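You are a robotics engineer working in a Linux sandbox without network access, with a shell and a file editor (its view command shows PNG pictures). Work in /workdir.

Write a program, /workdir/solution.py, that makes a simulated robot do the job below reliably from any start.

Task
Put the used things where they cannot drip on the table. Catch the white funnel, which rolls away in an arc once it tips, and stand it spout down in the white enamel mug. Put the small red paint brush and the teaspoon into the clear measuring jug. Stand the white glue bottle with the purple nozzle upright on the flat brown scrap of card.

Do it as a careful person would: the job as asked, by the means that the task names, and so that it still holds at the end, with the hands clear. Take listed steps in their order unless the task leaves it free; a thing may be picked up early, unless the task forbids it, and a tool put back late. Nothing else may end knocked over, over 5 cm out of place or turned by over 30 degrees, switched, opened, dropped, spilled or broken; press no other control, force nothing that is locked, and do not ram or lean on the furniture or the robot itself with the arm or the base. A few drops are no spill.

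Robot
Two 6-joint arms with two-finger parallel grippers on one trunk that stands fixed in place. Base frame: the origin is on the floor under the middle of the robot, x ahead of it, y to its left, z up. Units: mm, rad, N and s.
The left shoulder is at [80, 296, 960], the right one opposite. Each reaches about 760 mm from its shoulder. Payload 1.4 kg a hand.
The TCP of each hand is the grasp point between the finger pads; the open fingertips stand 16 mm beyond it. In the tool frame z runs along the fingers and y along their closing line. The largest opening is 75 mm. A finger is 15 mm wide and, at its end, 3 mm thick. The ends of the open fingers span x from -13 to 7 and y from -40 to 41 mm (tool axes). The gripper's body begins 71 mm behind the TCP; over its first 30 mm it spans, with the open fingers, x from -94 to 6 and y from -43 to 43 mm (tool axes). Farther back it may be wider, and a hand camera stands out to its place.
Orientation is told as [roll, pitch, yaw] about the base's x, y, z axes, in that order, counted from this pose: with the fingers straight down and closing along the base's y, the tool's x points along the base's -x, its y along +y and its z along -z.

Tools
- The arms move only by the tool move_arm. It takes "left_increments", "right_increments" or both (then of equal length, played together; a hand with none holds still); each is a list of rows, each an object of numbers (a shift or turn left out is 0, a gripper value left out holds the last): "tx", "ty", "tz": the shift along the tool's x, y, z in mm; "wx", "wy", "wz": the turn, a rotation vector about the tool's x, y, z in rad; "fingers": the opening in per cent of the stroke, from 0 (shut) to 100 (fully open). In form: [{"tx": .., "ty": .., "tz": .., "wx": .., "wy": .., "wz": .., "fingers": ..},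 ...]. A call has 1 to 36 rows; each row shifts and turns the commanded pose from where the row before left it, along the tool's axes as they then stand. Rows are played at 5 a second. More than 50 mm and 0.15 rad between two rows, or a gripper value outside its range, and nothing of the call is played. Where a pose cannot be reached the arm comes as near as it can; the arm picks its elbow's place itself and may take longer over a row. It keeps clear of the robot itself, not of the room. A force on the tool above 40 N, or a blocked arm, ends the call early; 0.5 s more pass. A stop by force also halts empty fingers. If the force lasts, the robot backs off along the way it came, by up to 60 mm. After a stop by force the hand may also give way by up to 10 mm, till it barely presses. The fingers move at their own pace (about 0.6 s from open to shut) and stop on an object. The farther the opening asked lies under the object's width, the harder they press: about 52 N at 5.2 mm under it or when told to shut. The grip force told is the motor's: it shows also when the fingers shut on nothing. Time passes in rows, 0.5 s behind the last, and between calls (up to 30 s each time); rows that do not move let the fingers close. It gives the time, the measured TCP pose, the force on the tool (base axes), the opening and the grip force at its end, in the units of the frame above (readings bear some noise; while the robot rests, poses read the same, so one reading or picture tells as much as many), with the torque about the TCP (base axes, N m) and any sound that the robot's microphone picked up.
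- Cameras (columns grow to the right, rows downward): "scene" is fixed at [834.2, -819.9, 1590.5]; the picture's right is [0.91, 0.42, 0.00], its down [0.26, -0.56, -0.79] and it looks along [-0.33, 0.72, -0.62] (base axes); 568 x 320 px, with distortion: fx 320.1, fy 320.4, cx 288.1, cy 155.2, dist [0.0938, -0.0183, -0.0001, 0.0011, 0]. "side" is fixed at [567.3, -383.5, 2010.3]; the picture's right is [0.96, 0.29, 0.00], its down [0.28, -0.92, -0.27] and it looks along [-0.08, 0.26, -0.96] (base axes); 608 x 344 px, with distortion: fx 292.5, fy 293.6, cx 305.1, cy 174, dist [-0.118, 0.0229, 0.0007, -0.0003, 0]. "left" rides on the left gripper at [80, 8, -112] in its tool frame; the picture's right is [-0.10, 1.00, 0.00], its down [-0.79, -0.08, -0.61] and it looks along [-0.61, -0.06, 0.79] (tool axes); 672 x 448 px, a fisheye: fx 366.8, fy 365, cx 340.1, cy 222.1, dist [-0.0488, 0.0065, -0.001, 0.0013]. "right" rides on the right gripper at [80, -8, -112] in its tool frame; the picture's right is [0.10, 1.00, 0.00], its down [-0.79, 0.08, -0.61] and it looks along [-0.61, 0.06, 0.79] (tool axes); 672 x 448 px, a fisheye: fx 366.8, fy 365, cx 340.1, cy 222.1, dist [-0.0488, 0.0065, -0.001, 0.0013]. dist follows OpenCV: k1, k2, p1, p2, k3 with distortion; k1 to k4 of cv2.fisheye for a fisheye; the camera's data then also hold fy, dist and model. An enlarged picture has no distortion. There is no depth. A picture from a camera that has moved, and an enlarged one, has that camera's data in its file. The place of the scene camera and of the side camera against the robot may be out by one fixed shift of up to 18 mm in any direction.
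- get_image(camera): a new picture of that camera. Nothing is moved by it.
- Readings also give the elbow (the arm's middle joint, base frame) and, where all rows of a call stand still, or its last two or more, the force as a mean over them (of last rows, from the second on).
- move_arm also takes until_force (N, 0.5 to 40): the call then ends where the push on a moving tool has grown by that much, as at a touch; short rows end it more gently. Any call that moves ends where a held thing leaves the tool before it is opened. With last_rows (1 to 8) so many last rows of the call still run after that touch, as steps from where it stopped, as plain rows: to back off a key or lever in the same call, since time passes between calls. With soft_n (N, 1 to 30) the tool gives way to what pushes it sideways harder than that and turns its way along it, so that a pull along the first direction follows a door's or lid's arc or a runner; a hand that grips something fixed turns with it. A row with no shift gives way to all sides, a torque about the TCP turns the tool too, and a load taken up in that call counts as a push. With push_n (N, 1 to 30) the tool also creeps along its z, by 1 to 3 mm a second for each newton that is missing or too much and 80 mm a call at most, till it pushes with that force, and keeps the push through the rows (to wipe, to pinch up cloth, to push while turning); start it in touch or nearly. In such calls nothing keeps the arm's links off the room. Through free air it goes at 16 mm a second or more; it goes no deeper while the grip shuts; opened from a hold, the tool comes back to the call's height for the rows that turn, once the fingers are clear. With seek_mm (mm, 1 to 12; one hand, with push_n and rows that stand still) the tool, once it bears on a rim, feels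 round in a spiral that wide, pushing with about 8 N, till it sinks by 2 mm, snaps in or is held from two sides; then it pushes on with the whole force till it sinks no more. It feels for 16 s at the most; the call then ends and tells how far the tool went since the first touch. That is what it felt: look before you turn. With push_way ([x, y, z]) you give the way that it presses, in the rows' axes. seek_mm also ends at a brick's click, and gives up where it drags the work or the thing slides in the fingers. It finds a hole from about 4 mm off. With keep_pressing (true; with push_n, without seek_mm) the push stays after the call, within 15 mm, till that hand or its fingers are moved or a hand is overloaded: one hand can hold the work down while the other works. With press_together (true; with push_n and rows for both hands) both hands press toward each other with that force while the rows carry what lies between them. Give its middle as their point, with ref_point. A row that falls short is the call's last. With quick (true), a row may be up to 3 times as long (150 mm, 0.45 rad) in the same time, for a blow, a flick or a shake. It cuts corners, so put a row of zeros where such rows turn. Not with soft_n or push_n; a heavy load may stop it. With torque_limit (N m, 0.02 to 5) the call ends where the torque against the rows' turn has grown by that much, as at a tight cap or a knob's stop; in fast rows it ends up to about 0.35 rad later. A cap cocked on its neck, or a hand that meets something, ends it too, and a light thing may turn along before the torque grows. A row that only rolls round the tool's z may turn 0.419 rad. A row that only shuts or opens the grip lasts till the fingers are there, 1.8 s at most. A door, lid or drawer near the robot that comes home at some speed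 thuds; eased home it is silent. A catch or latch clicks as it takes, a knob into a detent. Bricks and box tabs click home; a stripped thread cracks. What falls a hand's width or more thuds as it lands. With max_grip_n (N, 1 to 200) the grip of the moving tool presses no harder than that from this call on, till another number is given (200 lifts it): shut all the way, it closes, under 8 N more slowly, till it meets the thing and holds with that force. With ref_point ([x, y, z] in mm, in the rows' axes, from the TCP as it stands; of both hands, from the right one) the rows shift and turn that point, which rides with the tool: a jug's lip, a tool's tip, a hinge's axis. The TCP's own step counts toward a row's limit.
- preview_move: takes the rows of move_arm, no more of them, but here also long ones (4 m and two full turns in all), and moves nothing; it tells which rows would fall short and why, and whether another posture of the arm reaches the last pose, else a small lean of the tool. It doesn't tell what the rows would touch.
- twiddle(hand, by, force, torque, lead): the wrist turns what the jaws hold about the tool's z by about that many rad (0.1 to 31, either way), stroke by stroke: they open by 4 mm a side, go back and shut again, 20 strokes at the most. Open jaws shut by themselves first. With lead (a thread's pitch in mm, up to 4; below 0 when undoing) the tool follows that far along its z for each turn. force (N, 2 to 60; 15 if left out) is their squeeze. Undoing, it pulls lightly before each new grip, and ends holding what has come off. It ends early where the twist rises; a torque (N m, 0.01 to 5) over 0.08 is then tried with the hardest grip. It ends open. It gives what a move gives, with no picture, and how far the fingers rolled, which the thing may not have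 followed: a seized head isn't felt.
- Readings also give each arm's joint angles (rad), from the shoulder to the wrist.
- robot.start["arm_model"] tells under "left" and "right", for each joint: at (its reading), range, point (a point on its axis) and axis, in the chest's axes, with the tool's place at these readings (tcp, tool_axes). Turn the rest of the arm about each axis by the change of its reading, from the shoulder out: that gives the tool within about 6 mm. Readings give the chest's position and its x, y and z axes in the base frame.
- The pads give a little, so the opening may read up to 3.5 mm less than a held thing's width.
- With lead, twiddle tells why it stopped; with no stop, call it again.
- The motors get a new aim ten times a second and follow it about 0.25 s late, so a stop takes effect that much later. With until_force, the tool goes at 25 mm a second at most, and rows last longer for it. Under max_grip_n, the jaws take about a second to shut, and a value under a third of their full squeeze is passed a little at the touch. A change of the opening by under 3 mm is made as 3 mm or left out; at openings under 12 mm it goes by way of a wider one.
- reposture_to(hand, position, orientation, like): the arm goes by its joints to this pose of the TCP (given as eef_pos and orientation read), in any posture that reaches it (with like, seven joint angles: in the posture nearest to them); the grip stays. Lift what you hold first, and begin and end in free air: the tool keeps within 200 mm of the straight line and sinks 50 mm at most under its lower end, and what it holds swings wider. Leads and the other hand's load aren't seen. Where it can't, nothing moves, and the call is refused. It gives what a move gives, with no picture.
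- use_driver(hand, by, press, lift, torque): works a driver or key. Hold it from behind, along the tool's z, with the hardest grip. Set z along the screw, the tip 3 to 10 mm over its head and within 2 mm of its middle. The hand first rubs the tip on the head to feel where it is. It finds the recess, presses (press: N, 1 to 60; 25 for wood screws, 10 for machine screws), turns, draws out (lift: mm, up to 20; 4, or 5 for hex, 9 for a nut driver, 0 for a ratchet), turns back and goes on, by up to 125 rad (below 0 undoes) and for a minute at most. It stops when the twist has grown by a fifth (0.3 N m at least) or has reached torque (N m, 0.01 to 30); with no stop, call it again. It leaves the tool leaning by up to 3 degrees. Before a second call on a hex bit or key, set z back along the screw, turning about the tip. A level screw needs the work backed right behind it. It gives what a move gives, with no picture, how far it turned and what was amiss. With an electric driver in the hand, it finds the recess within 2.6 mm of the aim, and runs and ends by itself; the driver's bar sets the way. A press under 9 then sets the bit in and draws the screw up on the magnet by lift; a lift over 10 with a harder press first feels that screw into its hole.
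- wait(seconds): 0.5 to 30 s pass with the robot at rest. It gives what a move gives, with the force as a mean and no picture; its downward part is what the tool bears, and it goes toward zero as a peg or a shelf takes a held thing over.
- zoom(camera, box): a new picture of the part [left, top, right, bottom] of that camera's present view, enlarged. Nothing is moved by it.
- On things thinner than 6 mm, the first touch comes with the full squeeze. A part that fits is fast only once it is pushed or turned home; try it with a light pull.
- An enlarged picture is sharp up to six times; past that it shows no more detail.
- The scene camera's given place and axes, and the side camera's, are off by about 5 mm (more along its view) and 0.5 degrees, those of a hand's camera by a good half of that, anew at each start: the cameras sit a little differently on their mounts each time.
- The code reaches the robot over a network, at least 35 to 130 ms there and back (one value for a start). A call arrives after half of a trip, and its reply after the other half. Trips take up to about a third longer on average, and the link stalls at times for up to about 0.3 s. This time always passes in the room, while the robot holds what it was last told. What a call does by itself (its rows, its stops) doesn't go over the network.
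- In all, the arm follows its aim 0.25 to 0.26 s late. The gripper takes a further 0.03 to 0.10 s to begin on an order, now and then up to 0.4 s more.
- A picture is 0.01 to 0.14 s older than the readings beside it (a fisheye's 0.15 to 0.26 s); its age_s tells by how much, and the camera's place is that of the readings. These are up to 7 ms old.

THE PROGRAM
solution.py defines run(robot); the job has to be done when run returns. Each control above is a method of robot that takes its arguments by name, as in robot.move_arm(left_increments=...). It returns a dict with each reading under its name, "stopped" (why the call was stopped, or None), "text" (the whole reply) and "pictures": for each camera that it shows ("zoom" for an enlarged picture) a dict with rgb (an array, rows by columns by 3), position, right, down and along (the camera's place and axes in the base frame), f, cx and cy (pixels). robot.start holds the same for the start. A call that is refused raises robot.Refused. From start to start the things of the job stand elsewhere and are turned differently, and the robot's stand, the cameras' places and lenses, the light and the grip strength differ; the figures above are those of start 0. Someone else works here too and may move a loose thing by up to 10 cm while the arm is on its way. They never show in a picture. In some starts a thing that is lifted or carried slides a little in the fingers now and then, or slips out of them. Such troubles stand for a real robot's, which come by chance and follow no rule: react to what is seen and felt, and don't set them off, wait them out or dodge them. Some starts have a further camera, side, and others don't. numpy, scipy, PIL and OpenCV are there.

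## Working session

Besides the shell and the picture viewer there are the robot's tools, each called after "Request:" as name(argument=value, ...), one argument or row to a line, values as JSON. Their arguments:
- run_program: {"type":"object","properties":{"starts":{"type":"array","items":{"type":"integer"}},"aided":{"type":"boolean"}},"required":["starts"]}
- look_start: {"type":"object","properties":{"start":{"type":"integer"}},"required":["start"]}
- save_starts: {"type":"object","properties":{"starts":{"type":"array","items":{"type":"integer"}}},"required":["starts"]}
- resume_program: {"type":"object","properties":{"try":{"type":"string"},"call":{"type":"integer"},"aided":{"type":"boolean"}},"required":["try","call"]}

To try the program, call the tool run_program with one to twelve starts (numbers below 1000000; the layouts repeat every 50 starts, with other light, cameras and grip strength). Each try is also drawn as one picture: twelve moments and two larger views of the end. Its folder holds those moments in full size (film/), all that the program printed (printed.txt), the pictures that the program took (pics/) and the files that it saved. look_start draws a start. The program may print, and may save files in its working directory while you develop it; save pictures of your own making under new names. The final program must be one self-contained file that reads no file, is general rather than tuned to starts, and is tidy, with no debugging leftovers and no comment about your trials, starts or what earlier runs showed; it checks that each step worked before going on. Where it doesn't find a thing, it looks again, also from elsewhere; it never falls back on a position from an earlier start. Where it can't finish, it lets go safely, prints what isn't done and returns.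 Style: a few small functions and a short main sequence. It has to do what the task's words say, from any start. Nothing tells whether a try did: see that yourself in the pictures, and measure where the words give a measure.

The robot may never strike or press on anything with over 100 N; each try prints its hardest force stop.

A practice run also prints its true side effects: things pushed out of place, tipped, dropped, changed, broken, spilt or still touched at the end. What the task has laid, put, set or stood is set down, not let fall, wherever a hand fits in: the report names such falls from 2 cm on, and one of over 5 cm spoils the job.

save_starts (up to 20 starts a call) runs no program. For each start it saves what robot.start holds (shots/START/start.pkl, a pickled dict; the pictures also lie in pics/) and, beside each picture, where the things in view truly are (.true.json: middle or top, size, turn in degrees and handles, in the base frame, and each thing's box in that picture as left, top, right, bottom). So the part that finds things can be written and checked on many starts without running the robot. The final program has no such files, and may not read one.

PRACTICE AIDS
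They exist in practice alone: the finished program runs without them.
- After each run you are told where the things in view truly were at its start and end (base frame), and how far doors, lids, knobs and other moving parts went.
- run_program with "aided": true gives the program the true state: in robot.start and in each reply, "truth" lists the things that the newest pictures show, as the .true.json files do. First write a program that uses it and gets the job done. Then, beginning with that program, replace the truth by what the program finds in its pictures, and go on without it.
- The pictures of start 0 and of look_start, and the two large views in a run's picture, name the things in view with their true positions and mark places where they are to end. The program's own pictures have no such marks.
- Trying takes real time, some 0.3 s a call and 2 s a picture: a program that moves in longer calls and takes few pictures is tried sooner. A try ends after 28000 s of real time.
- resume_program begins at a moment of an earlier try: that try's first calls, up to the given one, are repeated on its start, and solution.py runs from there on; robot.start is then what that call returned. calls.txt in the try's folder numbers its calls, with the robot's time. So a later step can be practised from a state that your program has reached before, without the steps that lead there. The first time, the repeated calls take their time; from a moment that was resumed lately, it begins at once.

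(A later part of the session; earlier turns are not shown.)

View /workdir/runs/027_start138/film.png

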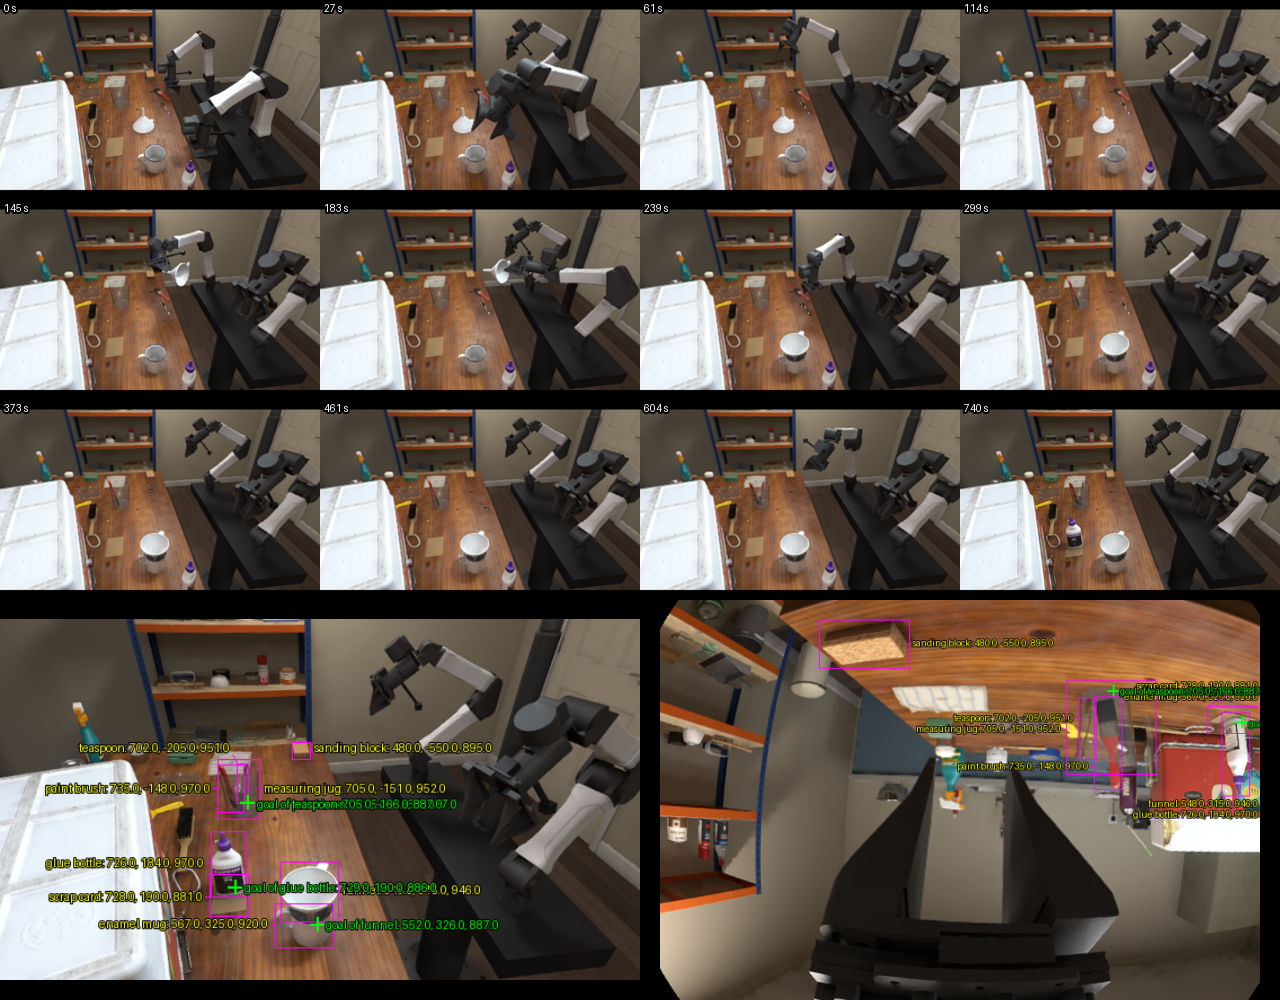

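```bash
cd /workdir; for s in 184 138; do echo == $s; grep -E "TROUBLE|IN_PLACE|SOUND|PICK_UP|SET_DOWN|HAND_OVER|UNSEEN|survey| hold " runs/027_start$s/log.txt | cut -c1-190; done
```

```text
== 184
  81   79 survey dumped 1 22 uncharted 0
  81  129    locate jug UNSEEN 0.23 best 0.26
  81  207 PICK_UP funnel
 137  250    hold funnel w 14.10 m 0.65 0.66 change [1.8 -1.6 -3.3] [0.3 0.9 -0.2] err [5.8 -7.3 -0.2] true tilt 0 yaw 97.0 low 49 est tilt 178
 149  263    hold funnel w 11.90 m 0.26 0.57 change [17.9 -2.9 6.5] [1.3 -2.9 -1.6] err [5.2 -4.6 -2.3] true tilt 96 yaw -36.0 low 210 est tilt 83
 157  276    hold funnel w 11.90 m 0.57 0.56 change [-0.6 0.1 -1.5] [0.2 -0.2 -0.2] err [4.7 -4.3 -3.4] true tilt 99 yaw -44.0 low 216 est tilt 81
 157  276 HAND_OVER
 169  288    hold funnel w 11.90 m 0.37 0.38 0.34 0.38 0.21 0.27 0.14 0.14 change [-0.0 -0.2 -0.4] [0.0 -0.2 0.1] err [5.3 -5.3 -3.0] true tilt 99 yaw -45.0 low 216 est tilt 81
 175  294    hold funnel w 11.90 m 0.54 0.54 change [0.5 0.6 0.2] [-0.1 0.0 0.0] err [4.1 -3.9 -3.2] true tilt 99 yaw -45.0 low 217 est tilt 81
 194  308    hold funnel w 7.00 m 0.38 0.43 0.39 0.43 0.42 0.41 0.26 0.21 change [-4.2 -0.6 3.4] [1.0 0.9 -1.0] err [11.9 -5.9 -7.6] true tilt 99 yaw -39.0 low 216 est tilt 79
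 210  328    hold funnel w 4.80 m 0.54 0.54 change [4.7 4.5 -3.3] [-0.2 1.9 0.4] err [9.0 -14.1 -0.2] true tilt 175 yaw 129.0 low 86 est tilt 5
 210  328 SET_DOWN ('left', 'by_rim', 'mug')
 217  336    hold funnel w 4.80 m 0.49 0.50 0.51 0.50 0.47 0.48 0.27 0.34 change [-1.6 0.1 0.6] [0.2 1.1 -0.5] err [9.0 -14.3 -0.8] true tilt 177 yaw 131.0 low 23 est tilt 4
 232  346 IN_PLACE funnel True best 0.52 err [10.5 -15.8 -0.0] true tilt 180 yaw 130.0 low 4 est tilt 3
 303  389 survey dumped 13 22 uncharted 0
 303  408 PICK_UP brush
 350  439    hold brush w 23.70 m 0.68 0.69 change [0.7 -1.3 0.8] [-0.3 0.4 1.0] err [-0.5 -1.2 0.1] true tilt 1 yaw -64.0 low 48 est tilt 90
 365  455    hold brush w 23.70 m 0.59 0.59 change [-0.2 -0.6 0.6] [0.3 -0.0 -0.0] err [4.4 -10.2 6.6] true tilt 91 yaw 61.0 low 161 est tilt 1
 365  455 SET_DOWN ('right', 'by_handle', 'jug')
 386  470 IN_PLACE brush True best 0.52 err [0.7 -9.6 0.5] true tilt 76 yaw -178.0 low 3 est tilt 16
 390  479 PICK_UP spoon
 429  513    hold spoon w 7.00 m 0.60 0.60 change [1.0 -2.1 -1.7] [0.3 1.7 -0.3] err [2.6 -6.6 2.7] true tilt 6 yaw 180.0 low 42 est tilt 92
 440  522    hold spoon w 7.00 m 0.70 0.69 change [-1.1 0.1 2.0] [0.2 0.4 0.0] err [-0.0 -4.9 1.1] true tilt 6 yaw 83.0 low 47 est tilt 91
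 440  522 SET_DOWN ('right', 'by_handle', None)
 446  528    hold spoon w 7.00 m 0.62 0.63 change [0.4 -0.7 0.7] [0.2 0.2 0.1] err [-1.1 -4.7 -0.1] true tilt 6 yaw 83.0 low 15 est tilt 90
 462  543 PICK_UP spoon
 491  567    hold spoon w 8.00 m 0.67 0.67 change [1.4 -1.2 1.5] [0.2 0.7 0.6] err [-0.5 -3.3 0.6] true tilt 4 yaw 82.0 low 46 est tilt 91
 504  579    hold spoon w 8.00 m 0.43 0.44 0.42 0.43 0.43 0.28 0.41 0.28 change [0.3 -0.4 0.4] [-0.1 0.3 -0.1] err [2.3 -10.2 0.7] true tilt 81 yaw -178.0 low 165 est tilt 11
 504  579 SET_DOWN ('right', 'by_handle', 'jug')
 529  607 IN_PLACE spoon True best 0.33 err [25.7 -2.6 12.4] true tilt 54 yaw -158.0 low -5 est tilt 29
 539  615 PICK_UP bottle
 566  632 !! TROUBLE in send : the left arm stopped: stopped in row 7 (left hand): the held thing left the tool; the commanded pose is now the measured one
 644  669 survey dumped 35 22 uncharted 0
 644  681 PICK_UP bottle
 682  703    hold bottle w 28.80 m 0.54 0.55 change [0.9 -1.1 0.6] [-0.1 0.4 0.8] err [8.0 -8.5 -1.5] true tilt 1 yaw -106.0 low 47 est tilt 1
 691  713    hold bottle w 28.70 m 0.48 0.48 0.48 0.48 0.46 0.46 0.20 0.10 change [0.7 -0.3 0.7] [-0.3 0.5 0.4] err [5.6 -11.7 -0.3] true tilt 1 yaw -124.0 low 69 est tilt 1
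 691  713 SET_DOWN ('left', 'by_cap', 'card')
 697  719    hold bottle w 28.70 m 0.54 0.53 change [-0.0 0.1 0.3] [-0.3 0.2 0.1] err [5.6 -13.1 1.7] true tilt 0 yaw -125.0 low 28 est tilt 0
 715  728 IN_PLACE bottle True best 0.55 err [4.9 -12.0 -2.5] true tilt 0 yaw -122.0 low 3 est tilt 0
== 138
  83   91 survey dumped 1 25 uncharted 0
  83  229 PICK_UP funnel
 138  262    hold funnel w 16.80 m 0.68 0.68 change [-1.5 0.5 2.6] [-0.5 -0.6 0.1] err [-5.5 -0.6 -1.3] true tilt 0 yaw -137.0 low 49 est tilt 180
 149  277    hold funnel w 16.80 m 0.45 0.44 0.45 0.45 0.47 0.47 0.14 0.24 change [1.9 1.2 3.2] [-0.2 -0.6 0.3] err [-3.7 1.7 2.5] true tilt 100 yaw -131.0 low 196 est tilt 80
 149  277 HAND_OVER
 160  291    hold funnel w 16.80 m 0.48 0.47 0.48 0.46 0.49 0.36 0.30 0.24 change [-0.1 0.1 0.5] [0.0 0.1 -0.0] err [-5.0 2.6 2.5] true tilt 100 yaw -132.0 low 196 est tilt 80
 167  301    hold funnel w 16.80 m 0.47 0.48 0.47 0.46 0.47 0.37 0.31 0.29 change [0.2 0.4 0.3] [0.1 0.3 -0.0] err [-4.8 2.6 2.5] true tilt 99 yaw -132.0 low 197 est tilt 80
 185  315    hold funnel w 7.50 m 0.40 0.40 0.39 0.39 0.39 0.26 0.27 0.23 change [-0.3 -0.6 -0.2] [0.5 -0.4 -0.1] err [-7.3 3.2 2.4] true tilt 103 yaw -133.0 low 202 est tilt 80
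 197  329    hold funnel w 7.50 m 0.46 0.40 0.39 0.46 0.40 0.41 0.29 0.33 change [-2.2 -3.0 -3.5] [0.0 2.7 0.5] err [-1.7 -2.9 2.5] true tilt 177 yaw -122.0 low 94 est tilt 2
 197  329 SET_DOWN ('left', 'by_rim', 'mug')
 205  339    hold funnel w 7.50 m 0.55 0.54 change [-0.5 -0.1 0.3] [-0.1 0.7 0.6] err [-1.2 -2.4 1.7] true tilt 180 yaw -123.0 low 23 est tilt 1
 221  351 IN_PLACE funnel True best 0.54 err [-1.6 1.8 1.4] true tilt 180 yaw -123.0 low 4 est tilt 2
 224  362 PICK_UP brush
 257  389    hold brush w 23.20 m 0.46 0.47 0.46 0.66 change [0.5 0.6 9.5] [-0.8 -10.8 -0.2] err [-9.2 2.0 -1.4] true tilt 10 yaw -66.0 low 16 est tilt 79
 273  407    hold brush w 23.20 m 0.62 0.63 change [-0.1 0.1 0.9] [0.1 0.6 -0.2] err [-11.2 1.1 3.0] true tilt 96 yaw 14.0 low 156 est tilt 7
 273  407 SET_DOWN ('right', 'by_handle', 'jug')
 296  423 IN_PLACE brush True best 0.57 err [-7.8 -2.0 2.3] true tilt 78 yaw -174.0 low 3 est tilt 12
 300  433 PICK_UP spoon
 339  466    hold spoon w 6.70 m 0.66 0.67 change [-0.8 -0.0 1.5] [-0.2 -1.7 1.1] err [-5.6 -2.6 -1.4] true tilt 4 yaw -72.0 low 49 est tilt 92
 351  477    hold spoon w 6.70 m 0.68 0.68 change [0.6 1.1 3.0] [0.1 0.5 -0.8] err [-9.6 2.2 -3.4] true tilt 5 yaw 84.0 low 46 est tilt 90
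 351  477 SET_DOWN ('right', 'by_handle', None)
 357  483    hold spoon w 6.70 m 0.66 0.67 change [-0.0 0.2 0.1] [-0.0 -0.0 0.2] err [-9.0 2.2 -3.8] true tilt 5 yaw 83.0 low 23 est tilt 90
 374  500 PICK_UP spoon
 406  528    hold spoon w 6.70 m 0.69 0.69 change [-1.5 0.8 -0.0] [-0.2 -0.6 -0.3] err [-9.4 4.6 0.7] true tilt 5 yaw 84.0 low 48 est tilt 91
 412  532 !! TROUBLE in send : the right arm stopped: stopped in row 11 (right hand): the held thing left the tool; the commanded pose is now the measured one
 496  589 survey dumped 28 25 uncharted 0
 496  598 PICK_UP spoon
 535  629    hold spoon w 7.50 m 0.64 0.64 change [-0.3 -0.4 2.6] [-0.3 -0.5 -0.2] err [-6.8 1.1 -2.7] true tilt 13 yaw 116.0 low 45 est tilt 89
 548  641    hold spoon w 7.00 m 0.31 0.31 0.33 0.32 0.22 0.23 0.23 0.25 change [2.4 1.0 1.7] [-0.4 -0.3 1.0] err [-6.0 3.7 -2.0] true tilt 97 yaw 7.0 low 169 est tilt 7
 548  641 SET_DOWN ('right', 'by_handle', 'jug')
 550  642 !! TROUBLE in send : the right arm stopped: stopped in row 1 (right hand): the held thing left the tool; the commanded pose is now the measured one
 632  682 survey dumped 33 25 uncharted 0
 632  691 IN_PLACE spoon True best 0.36 err [-0.9 19.7 -21.8] true tilt 80 yaw 22.0 low -1 est tilt 38
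 644  701 PICK_UP bottle
 675  724    hold bottle w 34.20 m 0.44 0.42 0.42 0.42 0.41 0.43 0.27 0.38 change [0.3 1.5 -0.1] [-0.2 0.4 0.9] err [5.5 15.1 19.0] true tilt 5 yaw -132.0 low 3 est tilt 4
 690  735    hold bottle w 26.70 m 0.42 0.44 0.42 0.42 0.35 0.41 0.32 0.35 change [0.3 1.1 -0.6] [0.2 -0.0 0.3] err [-4.7 0.3 46.2] true tilt 1 yaw 163.0 low 16 est tilt 0
 690  735 SET_DOWN ('left', 'by_body', 'card')
 698  742    hold bottle w 26.70 m 0.38 0.39 0.39 0.37 0.33 0.37 0.34 0.29 change [-0.1 0.0 -0.9] [-0.1 0.6 0.1] err [-8.4 -1.6 46.7] true tilt 3 yaw 163.0 low 2 est tilt 4
 706  746 !! TROUBLE in send : the left arm stopped: stopped in row 12 (left hand): the arm was blocked; the commanded pose is now the measured one
 715  756    hold bottle w 26.70 m 0.41 0.45 0.47 0.42 0.35 0.46 0.32 0.29 change [-0.5 0.4 0.8] [0.1 1.4 0.2] err [-4.4 1.6 20.8] true tilt 6 yaw -180.0 low 1 est tilt 3
 715  756 SET_DOWN ('left', 'by_body', 'card')
 722  763    hold bottle w 26.70 m 0.43 0.41 0.41 0.41 0.44 0.42 0.40 0.27 change [0.1 0.3 1.0] [0.3 1.0 0.2] err [-4.7 -3.5 2.3] true tilt 2 yaw 180.0 low 2 est tilt 0
 740  771 IN_PLACE bottle True best 0.58 err [-3.5 -4.1 -2.5] true tilt 0 yaw -179.0 low 3 est tilt 0
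```

```bash
cd /workdir; awk '$1>=644' runs/027_start138/log.txt | cut -c1-200; cat src/c_sight.py
```

```text
 644  701   look 34 deliver update 17 l [-2.1 1.7 4.6] r [-1.5 0.7 1.1]
 644  701    locate bottle 0.53  moved 1.0 err [1.0 -2.2 0.5] true tilt 0 yaw -129.0 low 0
 644  701    locate card 0.69  moved 0.0 err [-2.2 -2.7 1.0] true tilt 0 yaw -90.0 low 0
 644  701 PICK_UP bottle
 644  701 CHOOSE bottle
 644  703  plan bottle left by_body card 31.99 tool z [0.6 0.7 -0.3] [0.9 0.2 -0.3] down [727 187 883] [0.0 -0.0 1.0]
 644  706  plan bottle left by_cap card 16.91 tool z [1.0 -0.2 0.0] [1.0 0.0 0.0] down [727 187 883] [0.0 -0.0 1.0]
 644  706 TAKE ('left', 'by_body', 'card')
 652  707     fingers l 75 75.10
 652  707     route 1
 657  712   look 35 take sight 4 l -- r [-1.2 0.8 1.1]
 657  712    locate bottle 0.58  moved 4.6 err [-0.4 2.2 0.5] true tilt 0 yaw -129.0 low 0
 657  712    displ left 0.53 0.56 [3.2 -8.8 -0.3]
 660  713     reach l [-2.1 -1.5 -2.1] gap 3.4 bias [0.5 0.2 0.8 -1.0 0.0 0.2]
 663  717   look 36 take sight 4 l -- r [-1.4 1.0 1.3]
 663  717    locate bottle 0.58  moved 0.6 err [-0.3 1.6 0.5] true tilt 0 yaw -129.0 low 0
 663  717    displ left 0.42 0.47 [-1.5 1.7 -0.6]
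 665  717     reach l [0.4 1.1 -0.1] gap 1.2 bias [0.8 0.2 1.0 -1.5 -0.5 0.7]
 667  718     reach l [0.2 -0.1 -0.7] gap 0.7 bias [0.9 0.4 0.7 -1.9 -0.9 0.8]
 669  718     fingers l 0 40.90
 673  720     reach l [5.1 1.3 9.9] gap 11.2 bias [0.5 -1.3 -0.3 -3.2 0.5 0.6]
 675  723   look 37 deliver pick_up 4 l -- r [-1.4 1.0 0.8]
 675  723    displ right side scene 0.38 0.39 [0.5 8.0 -16.5]
 675  724    hold bottle w 34.20 m 0.44 0.42 0.42 0.42 0.41 0.43 0.27 0.38 change [0.3 1.5 -0.1] [-0.2 0.4 0.9] err [5.5 15.1 19.0] true tilt 5 yaw -132.0 low 3 est tilt 4
 675  724 CARRY bottle
 675  724 CHOOSE bottle
 675  726  plan bottle left by_body card 32.00 tool z [0.6 0.7 -0.4] [0.9 -0.2 -0.3] down [727 187 883] [0.0 -0.0 1.0]
 675  726     route 2
 688  731     reach l [0.2 1.3 -3.9] gap 4.1 bias [0.0 -1.1 1.6 -4.6 -0.0 0.4]
 690  735   look 38 carry check_way 5 l -- r [-1.1 1.4 1.5]
 690  735    displ right side scene 0.40 0.12 [-18.9 8.0 -2.9]
 690  735    hold bottle w 26.70 m 0.42 0.44 0.42 0.42 0.35 0.41 0.32 0.35 change [0.3 1.1 -0.6] [0.2 -0.0 0.3] err [-4.7 0.3 46.2] true tilt 1 yaw 163.0 low 16 est tilt 0
 690  735    locate card 0.53  moved 0.8 err [-3.0 -2.8 1.0] true tilt 0 yaw -90.0 low 0
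 690  735 SET_DOWN ('left', 'by_body', 'card')
 692  736     reach l [-2.2 -1.8 0.9] gap 3.0 bias [-0.2 -1.6 2.1 -4.3 0.0 0.2]
 696  738     reach l [-7.1 2.0 -27.0] gap 28.0 bias [0.1 -0.3 4.3 1.4 -0.4 -0.2]
 698  742   look 39 set_down check_way 5 l -- r [-1.6 1.0 1.3]
 698  742    displ right side scene 0.37 0.00 [0.0 0.0 0.0]
 698  742    hold bottle w 26.70 m 0.38 0.39 0.39 0.37 0.33 0.37 0.34 0.29 change [-0.1 0.0 -0.9] [-0.1 0.6 0.1] err [-8.4 -1.6 46.7] true tilt 3 yaw 163.0 low 2 est tilt 4
 698  743    locate card 0.58  moved 0.8 err [-2.3 -3.2 1.0] true tilt 0 yaw -90.0 low 0
 706  746 !! TROUBLE in send : the left arm stopped: stopped in row 12 (left hand): the arm was blocked; the commanded pose is now the measured one
 706  746 DELIVER bottle
 706  746     fingers l 0 26.70
 706  746 CARRY bottle
 706  746 CHOOSE bottle
 706  748  plan bottle left by_body card 31.98 tool z [1.0 -0.2 -0.2] [0.9 0.1 -0.3] down [727 187 883] [0.0 -0.0 1.0]
 706  749     route 1
 712  752     reach l [2.6 -0.6 8.7] gap 9.1 bias [-0.2 -2.0 0.2 -1.5 0.2 0.2]
 715  756   look 40 carry check_way 5 l -- r [-1.4 1.2 1.4]
 715  756    displ right side scene 0.39 0.00 [-23.4 5.6 -29.3]
 715  756    hold bottle w 26.70 m 0.41 0.45 0.47 0.42 0.35 0.46 0.32 0.29 change [-0.5 0.4 0.8] [0.1 1.4 0.2] err [-4.4 1.6 20.8] true tilt 6 yaw -180.0 low 1 est tilt 3
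 715  756    locate card 0.56  moved 2.0 err [-3.0 -4.3 1.0] true tilt 0 yaw -90.0 low 0
 715  756 SET_DOWN ('left', 'by_body', 'card')
 718  758     reach l [5.5 -1.8 1.4] gap 6.0 bias [-0.3 -1.5 0.4 -4.1 0.4 0.3]
 719  759     reach l [-2.0 2.1 -2.6] gap 3.8 bias [-0.1 -1.4 -0.2 -2.3 0.3 0.3]
 722  763   look 41 set_down check_way 4 l -- r [-1.5 1.1 1.6]
 722  763    displ right side scene 0.45 0.00 [1.6 -5.6 -19.6]
 722  763    hold bottle w 26.70 m 0.43 0.41 0.41 0.41 0.44 0.42 0.40 0.27 change [0.1 0.3 1.0] [0.3 1.0 0.2] err [-4.7 -3.5 2.3] true tilt 2 yaw 180.0 low 2 est tilt 0
 722  763    locate card 0.51  moved 1.2 err [-1.9 -3.6 1.0] true tilt 0 yaw -90.0 low 0
 727  765 LET_GO
 729  766     fingers l 75 74.50
 732  767     route 1
 740  771   look 42 deliver in_place 4 l [-1.8 1.4 3.7] r [-1.3 1.0 1.2]
 740  771    locate bottle 0.58  moved 7.4 err [-3.5 -4.1 -2.5] true tilt 0 yaw -179.0 low 3
 740  771 IN_PLACE bottle True best 0.58 err [-3.5 -4.1 -2.5] true tilt 0 yaw -179.0 low 3 est tilt 0
 740  771 END rss MB 426


# ---------------------------------------------------------------- fitting and finding things

Fit = namedtuple("Fit", "match pose")
SURE, SEEN = 0.5, 0.38  # matches that need no second thought, and that count as found at all
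STEP = 0.75
ACROSS = np.arange(-28, 29) * STEP  # where the colours are sampled across an outline
LOGS = np.log(np.arange(256, dtype=np.float32) + 14)


def outline(name, pose, view, rows):
    """The marks that the view shows on the thing's outline, in the base frame."""
    rows = moved(pose, rows)
    rays = rows[:, :3] - view.pose[:3, 3]
    rays /= norm(rays)[:, None]
    facing = (rays * rows[:, 3:6]).sum(1)
    rows[:, 3:6] -= facing[:, None] * rays
    rows = rows[np.argsort(abs(facing))[:np.count_nonzero(abs(facing) < 0.15)]]
    pixels, depth = view.project(rows[:, :3])
    rows = rows[sample(view.clear, *pixels.T[:, None])[0] * (depth > 30) > np.maximum(depth, 0)] if len(rows) else rows
    if not len(rows):
        return rows
    pixels, depth = view.project(rows[:, :3] + 4.5 * rows[:, 3:6])
    size = np.median(depth) / view.lens[0, 0]
    apart = cKDTree(view.project(apply(pose, SHAPES[name]))[0]).query(pixels)[0] * size
    outer = np.nonzero((apart > 3.3) | (rows[:, 9] > 0))[0]
    return rows[outer[np.unique(np.c_[pixels * size / 4, rows[:, 9]].round()[outer], axis=0, return_index=True)[1]]]


def responses(name, pose, views, rows=None):
    """Marks on the outlines, their weights, and how much like an outline the pictures look across each."""
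    found = [(np.zeros((0, 10)), np.zeros(0), np.zeros((0, len(ACROSS))))]
    for view in views:
        if not view.shows(apply(pose, SHAPES[name][::25])):
            continue
        own = outline(name, pose, view, MARKS[name] if rows is None else rows)
        if len(own):
            pixels, depth = view.project(own[:, None, :3] + ACROSS[:, None] * own[:, None, 3:6])
            u, v = np.moveaxis(pixels, -1, 0)
            tone = np.einsum("nsc,nc->ns", LOGS[sample(view.rgb, u, v)], own[:, 6:9])
            sharp = view.lens[0, 0] / np.median(depth)
            sigma = max(0.8, 1 / sharp) / STEP
            answer = np.where(own[:, 9:] > 0, -2 * sigma ** 2 * gaussian_filter1d(tone, sigma, order=2),
                              -2.5 * sigma * gaussian_filter1d(tone, sigma, order=1))
            seen = minimum_filter1d(sample(view.clear, u, v) > depth, 7)
            found.append((own, seen[:, len(ACROSS) // 2] * np.clip(sharp, 0.4, 2), answer / (1 + abs(answer)) * seen))
    return [np.concatenate(column) for column in zip(*found)]


def fit(name, pose, views, frame, doubt, rows=None):
    """Move a pose in a frame's axes, as far as doubt allows, till its outlines fit the views."""
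    total, doubt = np.zeros(6), np.array(doubt, float)
    for width in (4, 2, 0.7):
        now = frame @ from_six(total)
        own, weight, answer = responses(name, now @ inv(frame) @ pose, views, rows)
        if weight.sum() < 5:
            return Fit(0.0, pose)
        own, table = moved(inv(now), own), gaussian_filter1d(np.maximum(answer, -0.1), width / STEP) * np.sqrt(1 + width)
        lever, table = np.hstack([own[:, 3:6], np.cross(own[:, :3], own[:, 3:6])]) / STEP, table.astype(np.float32)

        def merit(x):
            u = x @ lever.T + len(ACROSS) // 2
            found = sample(table, u, np.broadcast_to(np.arange(len(own)), u.shape)) @ weight / (weight.sum() + 20)
            return found - 0.006 * (((x + total) / (doubt + 1e-9)) ** 2).sum(1)

        sigma = doubt * min(1, 3 * width / doubt[:3].max())
        total += evolve(merit, RNG.normal(size=(150, 6)) * sigma * np.linspace(0, 1.3, 150)[:, None], sigma / 3, 7, 60, 8, 0.72)[0]
    pose = frame @ from_six(total) @ inv(frame) @ pose
    return Fit(match(name, pose, views, rows), pose)


def match(name, pose, views, rows=None):
    """How well the pictures show a thing's outline at a pose, from 0 to 1."""
    _, weight, answer = responses(name, pose, views, rows)
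    return answer[:, abs(ACROSS) < 1.6].max(1) @ weight / (weight.sum() + 10)


def middle(name, pose):
    return apply(pose, SHAPES[name]).mean(0)


def best(fits):
    return max(fits, key=lambda found: found[0])


def upright(pose):
    return abs(pose[2, 2]) > 0.97


def landed(name, pose):
    """A thing's pose once it has come straight down onto the table."""
    return shift(z=TABLE - apply(pose, SHAPES[name])[:, 2].min()) @ pose


def displacement(name, pose, views, sags=(0,)):
    """By which shift the views show a thing, or its first part, away from a pose. The slim spoon is easily mistaken."""
    for sag in sags:
        found = best(fit(name, shift(z=-sag) @ pose, views, shift(), (7, 7, 4, 0, 0, 0), rows)
                     for rows in (MARKS[name], PARTS[name][0]))
        if found.match > (SURE if name == "spoon" else SEEN):
            return found._replace(pose=found.pose @ inv(pose))
    return Fit(0.0, shift())


def fit_resting(name, pose, views):
    for doubt in (9, 3):
        spin = 0 if upright(pose) and name != "bottle" else doubt / 45
        found = fit(name, pose, views, shift(*middle(name, pose)), (doubt, doubt, 0, 0, 0, spin))
        pose = found.pose
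    return found


def best_spin(name, pose, views):
    """An upright thing turned so that its last part, the one that isn't round, fits best."""
    poses = pose @ turn("z", np.arange(36) * np.pi / 18)
    scores = [match(name, spun, views, PARTS[name][-1]) for spun in poses]
    return poses[gaussian_filter1d(scores, 0.7, mode="wrap").argmax()]


def settle(name, pose, views):
    """A thing on the table fitted from a rough place; if it stands, its turn is found too."""
    for _ in range(2 * upright(pose)):
        pose = fit_resting(name, best_spin(name, pose, views), views).pose
    return fit_resting(name, pose, views)


def relief(views, colour, z):
    """The views' common picture of the level plane at height z: what stands out there in a colour."""
    total, weights = np.zeros(PLAN_SIZE[::-1], np.float32), 1
    for view in views:
        weight = view.weight(z)
        if weight.any():
            tone = cv2.LUT(view.plan(view.rgb, z), LOGS) @ colour.astype(np.float32)
            detail = band(np.maximum(tone, np.median(tone[weight > 0]) - 1), weight, 1, 12)
            total, weights = total + weight * detail / (1.5 + abs(detail)), weights + weight
    return total / weights


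def stencil(rows):
    """A filter that answers to these marks of a level section, centred on the origin."""
    image = np.zeros((141, 141), np.float32)
    for offset, edge, line in ((-2.5, 1, -1), (0, 0, 2), (2.5, -1, -1)):
        place = np.round((rows[:, :2] + offset * (1 + rows[:, 9:]) * rows[:, 3:5]) / CELL).astype(int) + 70
        np.add.at(image, tuple(place.T), np.where(rows[:, 9] > 0, line, edge))
    return blur(image, 1)


def seeds(name, rest, height, views, free, count=3):
    """Likely poses of a thing that rests in one way on the free cells; each quarter of its section has to show."""
    rows = moved(rest, MARKS[name])
    rows = thinned(rows[(abs(rows[:, 2] - height) < 6) & (abs(rows[:, 5]) < 0.35)] * [1, 1, 0, *[1] * 7], 3)
    quarter = 2 * (rows[:, 0] > np.median(rows[:, 0])) + (rows[:, 1] > 0)
    colours, tint = np.unique(rows[:, 6:9], axis=0, return_inverse=True)
    images = [relief(views, colour, TABLE + height) for colour in colours]

    def answer(yaw, part):
        return sum(cv2.filter2D(images[k], -1, stencil(moved(turn("z", yaw), rows[part & (tint == k)])))
                   for k in np.unique(tint[part])) / part.sum()

    peaks, yaws = np.full(free.shape, -1.0), np.zeros(free.shape)
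    for yaw in np.arange(1 if upright(rest) else 48) * np.pi / 24:
        score = np.min([answer(yaw, quarter == k) for k in range(4)], 0)
        better = free & (score > peaks)
        peaks[better], yaws[better] = score[better], yaw
    for _ in range(count):
        row, column = np.unravel_index(peaks.argmax(), peaks.shape)
        cv2.circle(peaks, (int(column), int(row)), 20, -1, -1)
        yield on_table(*cells_to_points(row, column, 0)[:2], yaws[row, column]) @ rest


def search(name, views, free):
    """Fits of a thing at its likeliest places on the free cells of the table."""
    return [settle(name, pose, views) for rest, height in RESTS[name] for pose in seeds(name, rest, height, views, free)]


def built_up(views):
    """Cells taken by large things that stand along the back of the table."""
    covered = (sum(view.weight() * (0.55 - wood(view)) for view in views) > 0).astype(np.uint8)
    covered = cv2.morphologyEx(cv2.morphologyEx(covered, cv2.MORPH_CLOSE, disc(9)), cv2.MORPH_OPEN, disc(25))
    labels = cv2.connectedComponents(covered)[1]
    behind = np.isin(labels, labels[-30:][covered[-30:] > 0]).astype(np.uint8)
    return cv2.erode(cv2.dilate(behind, disc(75)), disc(55)) > 0
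```

```bash
cd /workdir; cat src/c_shapes.py; cat dev/lib.py dev/t_hold.py dev/looks.py
```

```text
# ---------------------------------------------------------------- shapes of the things

# Weights for the logs of red, green and blue that make a part stand out from the table.
WHITE, PALE, STEEL, RED, PURPLE, TAN, SHADE, GLINT = np.array([
    [-4, 3.5, 2.5], [-7, 3, 4], [-12, 3, 5], [7, -9, 3], [1, -4, 4], [-8, 12, 0.5], [-15, 5, 0], [-17, 0, 22]])


def marks(points, normals, colour, line=False):
    """Rows of point, outward normal, colour weights, and whether the part shows as a line instead of an edge."""
    return np.hstack([points, normals / norm(normals)[:, None], np.tile([*colour, line], (len(points), 1))])


def lathe(colour, *rows, pitch=5.0):
    """Marks on a body with oval sections, from rows of z, half sizes along x and y, and x of the middle."""
    rows = np.array([(*row, row[1], 0) if len(row) == 2 else (*row, 0)[:4] for row in rows], float)
    run = np.r_[0, np.cumsum(norm(np.diff(rows[:, :3], axis=0)))]
    fine = np.array([np.interp(np.arange(0, run[-1], 0.1), run, column) for column in rows.T]).T
    fine = gaussian_filter1d(fine, 5, axis=0, mode="nearest")
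    slope = np.gradient(fine, axis=0)
    bend = abs(np.gradient(np.unwrap(np.arctan2(slope[:, 0], slope[:, 2]))))
    index = np.unique(np.cumsum(norm(slope[:, :3]) / pitch + bend / 0.25).astype(int), return_index=True)[1]
    rings = []
    for (z, a, b, x), (dz, da, db, dx) in zip(fine[index], slope[index]):
        angle = np.linspace(0, 2 * np.pi, max(24, 4 * int(1.5 * max(a, b) / pitch)), endpoint=False)
        c, s = np.cos(angle), np.sin(angle)
        reach = np.hypot(a * c, b * s)
        rings.append(marks(vec(x + a * a * c / reach, b * b * s / reach, z),
                           vec(c * dz, s * dz, -(a * da * c * c + b * db * s * s) / reach - dx * c), colour))
    return np.vstack(rings)


def wire(colour, path, radius):
    """Marks on a wire along a path; one of no thickness shows as a line."""
    along = np.gradient(path, axis=0)
    first = np.cross(along, [0.3, 0.7, 0.65])
    first, second = (v / norm(v)[:, None] for v in (first, np.cross(along, first)))
    normals = np.vstack([np.cos(a) * first + np.sin(a) * second for a in np.arange(24) * np.pi / 12])
    return marks(np.tile(path, (24, 1)) + radius * normals, normals, colour, radius == 0)


def arc(radius, z, start=-np.pi, end=np.pi, beak=0):
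    angle = np.arange(start, end, 5 / radius)
    radius = radius + beak * np.exp(-((angle - np.pi) / 0.3) ** 2)
    return vec(radius * np.cos(angle), radius * np.sin(angle), z)


def strap(*corners):
    """A path in the x-z plane."""
    run = np.r_[0, np.cumsum(norm(np.diff(corners, axis=0)))]
    x, z = (np.interp(np.arange(0, run[-1], 5), run, column) for column in np.transpose(corners))
    return vec(x, 0, z)


def moved(pose, part):
    return np.hstack([apply(pose, part[:, :3]), part[:, 3:6] @ pose[:3, :3].T, part[:, 6:]])


def sheet(y, z, x):
    """Marks on the outside of the rim of a tan rectangle with these half sizes."""
    rim = wire(TAN, strap((0, z), (y, z), (y, -z), (-y, -z), (-y, z), (0, z)), 1)
    return moved(shift(x) @ turn("z", np.pi / 2), rim[(rim[:, :3] * rim[:, 3:6]).sum(1) > 2])


def thinned(points, pitch):
    return points[np.unique(np.round(points[:, :3] / pitch), axis=0, return_index=True)[1]]


# Each thing's z is its long axis, pointing up when it stands; handles and the funnel's tab point along x.
FLAT = turn("y", -np.pi / 2)
PARTS = {
    "funnel": [lathe(WHITE, (0, 4), (0, 6.5), (52, 8.8), (116, 56), (117, 57.5), (125, 57.5), (125, 54)),
               moved(shift(z=124) @ inv(FLAT), lathe(WHITE, (59, 1, 11), (73, 1, 11), (77, 1, 7), (77, 0.5, 1)))],
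    "mug": [lathe(WHITE, (0, 36), (0, 39), (4, 41), (74, 42)), lathe(PALE, (76, 44), (79, 44), (80, 43), (80, 40)),
            wire(WHITE, strap((43, 25), (57, 28), (67, 38), (70, 48), (67, 58), (57, 68), (43, 71)), 6)],
    "jug": [lathe(SHADE, (5, 50), (140, 59.5)), wire(GLINT, arc(47, 3), 0), wire(GLINT, arc(58, 144, -2.6, 2.6), 0),
            np.vstack([wire(GLINT, arc(58, 144, 2.6, 3.7, 13), 0),
                       wire(GLINT, strap((62, 131), (75, 131), (86, 127), (94, 117), (97, 100), (95, 35)), 8)])],
    "bottle": [lathe(PURPLE, (132, 14.5), (149, 14.5), (151, 7.5), (175, 3.5), (175, 1)),
               lathe(PALE, (0, 28, 16), (0, 31, 19), (4, 34, 22), (100, 34, 22), (128, 15, 14), (131, 13))],
    "brush": [lathe(STEEL, (1, 1, 2), (1, 5, 20), (40, 7, 21), (73, 7, 21)),
              lathe(RED, (80, 6.5, 20), (106, 5.5, 9), (122, 5.5, 9), (152, 5.5, 12.5), (168, 4.5, 11.5), (178, 1, 2))],
    "spoon": [lathe(STEEL, (0, 1, 2, 2), (8, 4, 10.5), (24, 6.5, 15, -1), (38, 5, 10.5), (46, 2, 3.5, 3),
                    (62, 1.7, 2.3, 4.5), (100, 1.7, 3.8, -1), (132, 1.7, 4.8, -5), (140, 1, 2, -5.5), pitch=4)],
    "card": [sheet(39, 59, 0)],
    "block": [sheet(30, 54, 29)],  # the cork sanding block, which is only in the way
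}
MARKS = {name: np.vstack(parts) for name, parts in PARTS.items()}
SHAPES = {name: thinned(rows[:, :3], 4) for name, rows in MARKS.items()}
SPARSE = {name: thinned(points, np.sqrt(len(points)) / 3.3) for name, points in SHAPES.items()}
# The ways a thing can rest on the table, each with the height at which its section is easiest to spot.
RESTS = {"funnel": [(shift(z=125) @ turn("x", np.pi), 4), (shift(55, 0, 5.5) @ turn("y", -1.155), 30)],
         "bottle": [(shift(), 140), (shift(88, 0, 21) @ FLAT @ turn("z", np.pi / 2), 21)],
         "spoon": [(shift(70, 0, 7) @ FLAT, 6), (shift(70, 0, 3) @ turn("y", -1.5) @ turn("z", np.pi), 9)],
         "brush": [(shift(88, 0, 6.5) @ FLAT, 6)], "card": [(shift(z=2) @ FLAT, 2)],
         "block": [(FLAT, 29)], "mug": [(shift(), 78)], "jug": [(shift(), 147)]}
import pickle, json, glob, time, sys, types, os
def build(extra=()):
    src=''.join(open(f).read() for f in sorted(glob.glob('/workdir/src/*.py')))
    m=types.ModuleType('sol'); m.__file__='/tmp/sol_build.py'; open('/tmp/sol_build.py','w').write(src)
    exec(compile(src,'/tmp/sol_build.py','exec'),m.__dict__); sys.modules['sol']=m
    return m
S=build()
globals().update({k:v for k,v in S.__dict__.items() if not k.startswith('__')})
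STARTS=[0,2,4,9,11,12,24,25,30,33,38,44]
def mk(d):
    v=object.__new__(S.View); v.__dict__.update(d); v.cues={}
    if 'open' in d: v.clear=v.__dict__.pop('open')*np.float32(3000)
    return v
def load(s,drop_side=False,run=None):
    p=sorted(glob.glob(f'/workdir/runs/{run or "*"}_start{s}/log.pkl'))[-1]
    L=pickle.load(open(p,'rb'))
    r=types.SimpleNamespace(start=L['start'])
    if drop_side: r.start['pictures'].pop('side',None)
    cell=S.Cell(r)
    f=[mk(d) for d in L['fixed'] if d['camera'] in cell.fixed]; v=[mk(d) for d in L['views']]
    return cell,f,v
def truth(s):
    out={}
    for p in glob.glob(f'/workdir/shots/{s%50}/pics/*.true.json'):
        for t in json.load(open(p))['things']: out[t['name']]=t
    return out
OFF={'funnel':10,'enamel mug':16,'measuring jug':14.5}
NAMES={'funnel':'funnel','mug':'enamel mug','jug':'measuring jug','bottle':'glue bottle','brush':'paint brush','spoon':'teaspoon','card':'scrap card'}
def true_pose(s,name):
    t=truth(s)[NAMES[name]]; y=np.radians(t['yaw']); o=OFF.get(t['name'],0)
    return S.on_table(t['centre'][0]-o*np.cos(y),t['centre'][1]-o*np.sin(y),y)
def save(path,img):
    cv2.imwrite(path,np.clip(img,0,255).astype(np.uint8)[...,::-1] if img.ndim==3 else np.clip(img,0,255).astype(np.uint8))
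def sheet(imgs,cols,w=None):
    if w: imgs=[cv2.resize(i,(w,int(i.shape[0]*w/i.shape[1])),interpolation=cv2.INTER_AREA) for i in imgs]
    imgs=[np.dstack([i]*3) if i.ndim==2 else i for i in imgs]
    H=max(i.shape[0] for i in imgs); W=max(i.shape[1] for i in imgs); rows=(len(imgs)+cols-1)//cols
    out=np.zeros((rows*H,cols*W,3),np.uint8)
    for k,i in enumerate(imgs): out[k//cols*H:k//cols*H+i.shape[0],k%cols*W:k%cols*W+i.shape[1]]=np.clip(i,0,255)
    return out
np.set_printoptions(precision=2,suppress=True,linewidth=200)
def cached(s): return [mk(d) for d in pickle.load(open(f'/tmp/cache/{s}.pkl','rb'))]

def draw(view,name,pose,col=(0,255,0),scale=1,crop=None):
    """crop round the thing with the outline marks"""
    p,d=view.project(apply(pose,SHAPES[name])); lo,hi=p.min(0),p.max(0); c=(lo+hi)/2; r=max((hi-lo).max()*0.62,20)
    k=(crop or 300)/(2*r); M=np.array([[k,0,-k*(c[0]-r)],[0,k,-k*(c[1]-r)]])
    im=cv2.warpAffine((view.rgb*(0.6+0.4*(view.clear>2900)[...,None])).astype(np.uint8),M,(crop or 300,)*2,flags=cv2.INTER_CUBIC)
    own=outline(name,pose,view,MARKS[name])
    for q in view.project(own[:,:3])[0]: cv2.circle(im,tuple(map(int,np.round(M@[*q,1]))),1,col,-1)
    return im,len(own)
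from looks import *
import types
def centre(name,pose):
    p=SHAPES[name]; return apply(pose,((p.min(0)+p.max(0))/2)[None])[0]
def cases(names):
    for run in sorted(glob.glob('/workdir/runs/019*')+glob.glob('/workdir/runs/02[0-2]*')):
        run=run.split('/')[-1]; lines=open('/workdir/runs/%s/log.txt'%run).read().split('\n'); n=None
        for l in lines:
            w=l.split()
            if len(w)>4 and w[2]=='look': n=int(w[3]); tag=w[4]+'/'+w[5]
            if len(w)>4 and w[2]=='hold' and w[3] in names and 'err' in w: yield run,n,tag,w[3]
def setup(run,n,name):
    d=read(run,n); h=[h for h,a in d['arms'].items() if a['thing']==name][0]; a=d['arms'][h]
    arm=types.SimpleNamespace(hand=h,thing=name,hold=a['hold'],trim=shift(),holding=lambda:True); arm.pose=lambda:arm.trim@a['pose']
    cell=types.SimpleNamespace(where=lambda n:arm.pose()@inv(arm.hold))
    off=np.zeros(3)
    for k in range(n,0,-1):
        e=pickle.load(open('/workdir/runs/%s/look%03d.pkl'%(run,k),'rb')); t=e['truth'].get('measuring jug')
        if t and 'jug' in e['things']:
            y=np.radians(t['yaw']); off[:2]=e['things']['jug'][:2,3]-(np.array(t['centre'][:2])-14.5*np.array([np.cos(y),np.sin(y)])); break
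    return d,cell,arm,off,a['width']
def err(d,cell,name,off):
    t=d['truth'][NAMES[name]]; P=cell.where(name)
    return np.r_[centre(name,P)-off-t['centre'],apply(P,SHAPES[name])[:,2].min()-t['foot_top_z'][0]]
if __name__=='__main__':
    F=[]; f0=S.fit
    def fit(*a,**k): r=f0(*a,**k); F.append(r.match); return r
    S.fit=fit
    for k,(run,n,tag,name) in enumerate(cases(sys.argv[1].split(','))):
        d,cell,arm,off,w=setup(run,n,name); e0=err(d,cell,name,off); F.clear(); h0=arm.hold
        S.check_hold(cell,arm,d['views']); e1=err(d,cell,name,off); c=to_six(inv(arm.hold)@h0)
        print(run[1:3]+run[9:],n,tag[-5:],'w%.0f'%w,'CU'[not S.own_view(arm,d['views']).charted],'%3.0f>%3.0f'%(norm(e0[:3]),norm(e1[:3])),e0.round().astype(int),e1.round().astype(int),'ch',c[[0,2]].round().astype(int),'%.0f'%np.degrees(c[4]),' '.join('%.0f'%(100*x) for x in F),flush=True)
from lib import *
def read(run,n):
    d=pickle.load(open('/workdir/runs/%s/look%03d.pkl'%(run,n),'rb')); V=[]
    for x in d['views']:
        x=dict(x); x['rgb']=cv2.imdecode(x.pop('jpg'),1); x['clear']=cv2.imdecode(x.pop('png'),-1).astype(np.float32); V.append(mk(x))
    d['views']=V
    if d['built'] is not None: d['built']=np.unpackbits(d['built'])[:PLAN_SIZE[0]*PLAN_SIZE[1]].reshape(PLAN_SIZE[::-1])>0
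    return d
if __name__=='__main__':
    out=[]
    for n in map(int,sys.argv[2].split(',')):
        d=read(sys.argv[1],n); cams=sys.argv[3].split(',') if len(sys.argv)>3 else None
        for v in d['views']:
            if cams and v.camera not in cams: continue
            im=np.ascontiguousarray(v.rgb)
            if len(sys.argv)>4:
                for name in sys.argv[4].split(','):
                    a=[a for a in d['arms'].values() if a['thing']==name]; P=a[0]['pose']@inv(a[0]['hold']) if a else d['things'][name]
                    for q in v.project(outline(name,P,v,MARKS[name])[:,:3])[0]: cv2.circle(im,tuple(map(int,np.round(q))),1,(0,255,0),-1)
            im=cv2.resize(im,(600,345),interpolation=cv2.INTER_AREA); cv2.putText(im,'%d %s'%(n,v.camera),(5,18),0,0.6,(255,255,0),2); out.append(im)
    save('/tmp/a.png',sheet(out[:12],3))
```

```bash
cd /workdir/dev; export OMP_NUM_THREADS=1; python looks.py 027_start138 36,37,38,41 left,side,scene bottle
```

```text
(no output)
```

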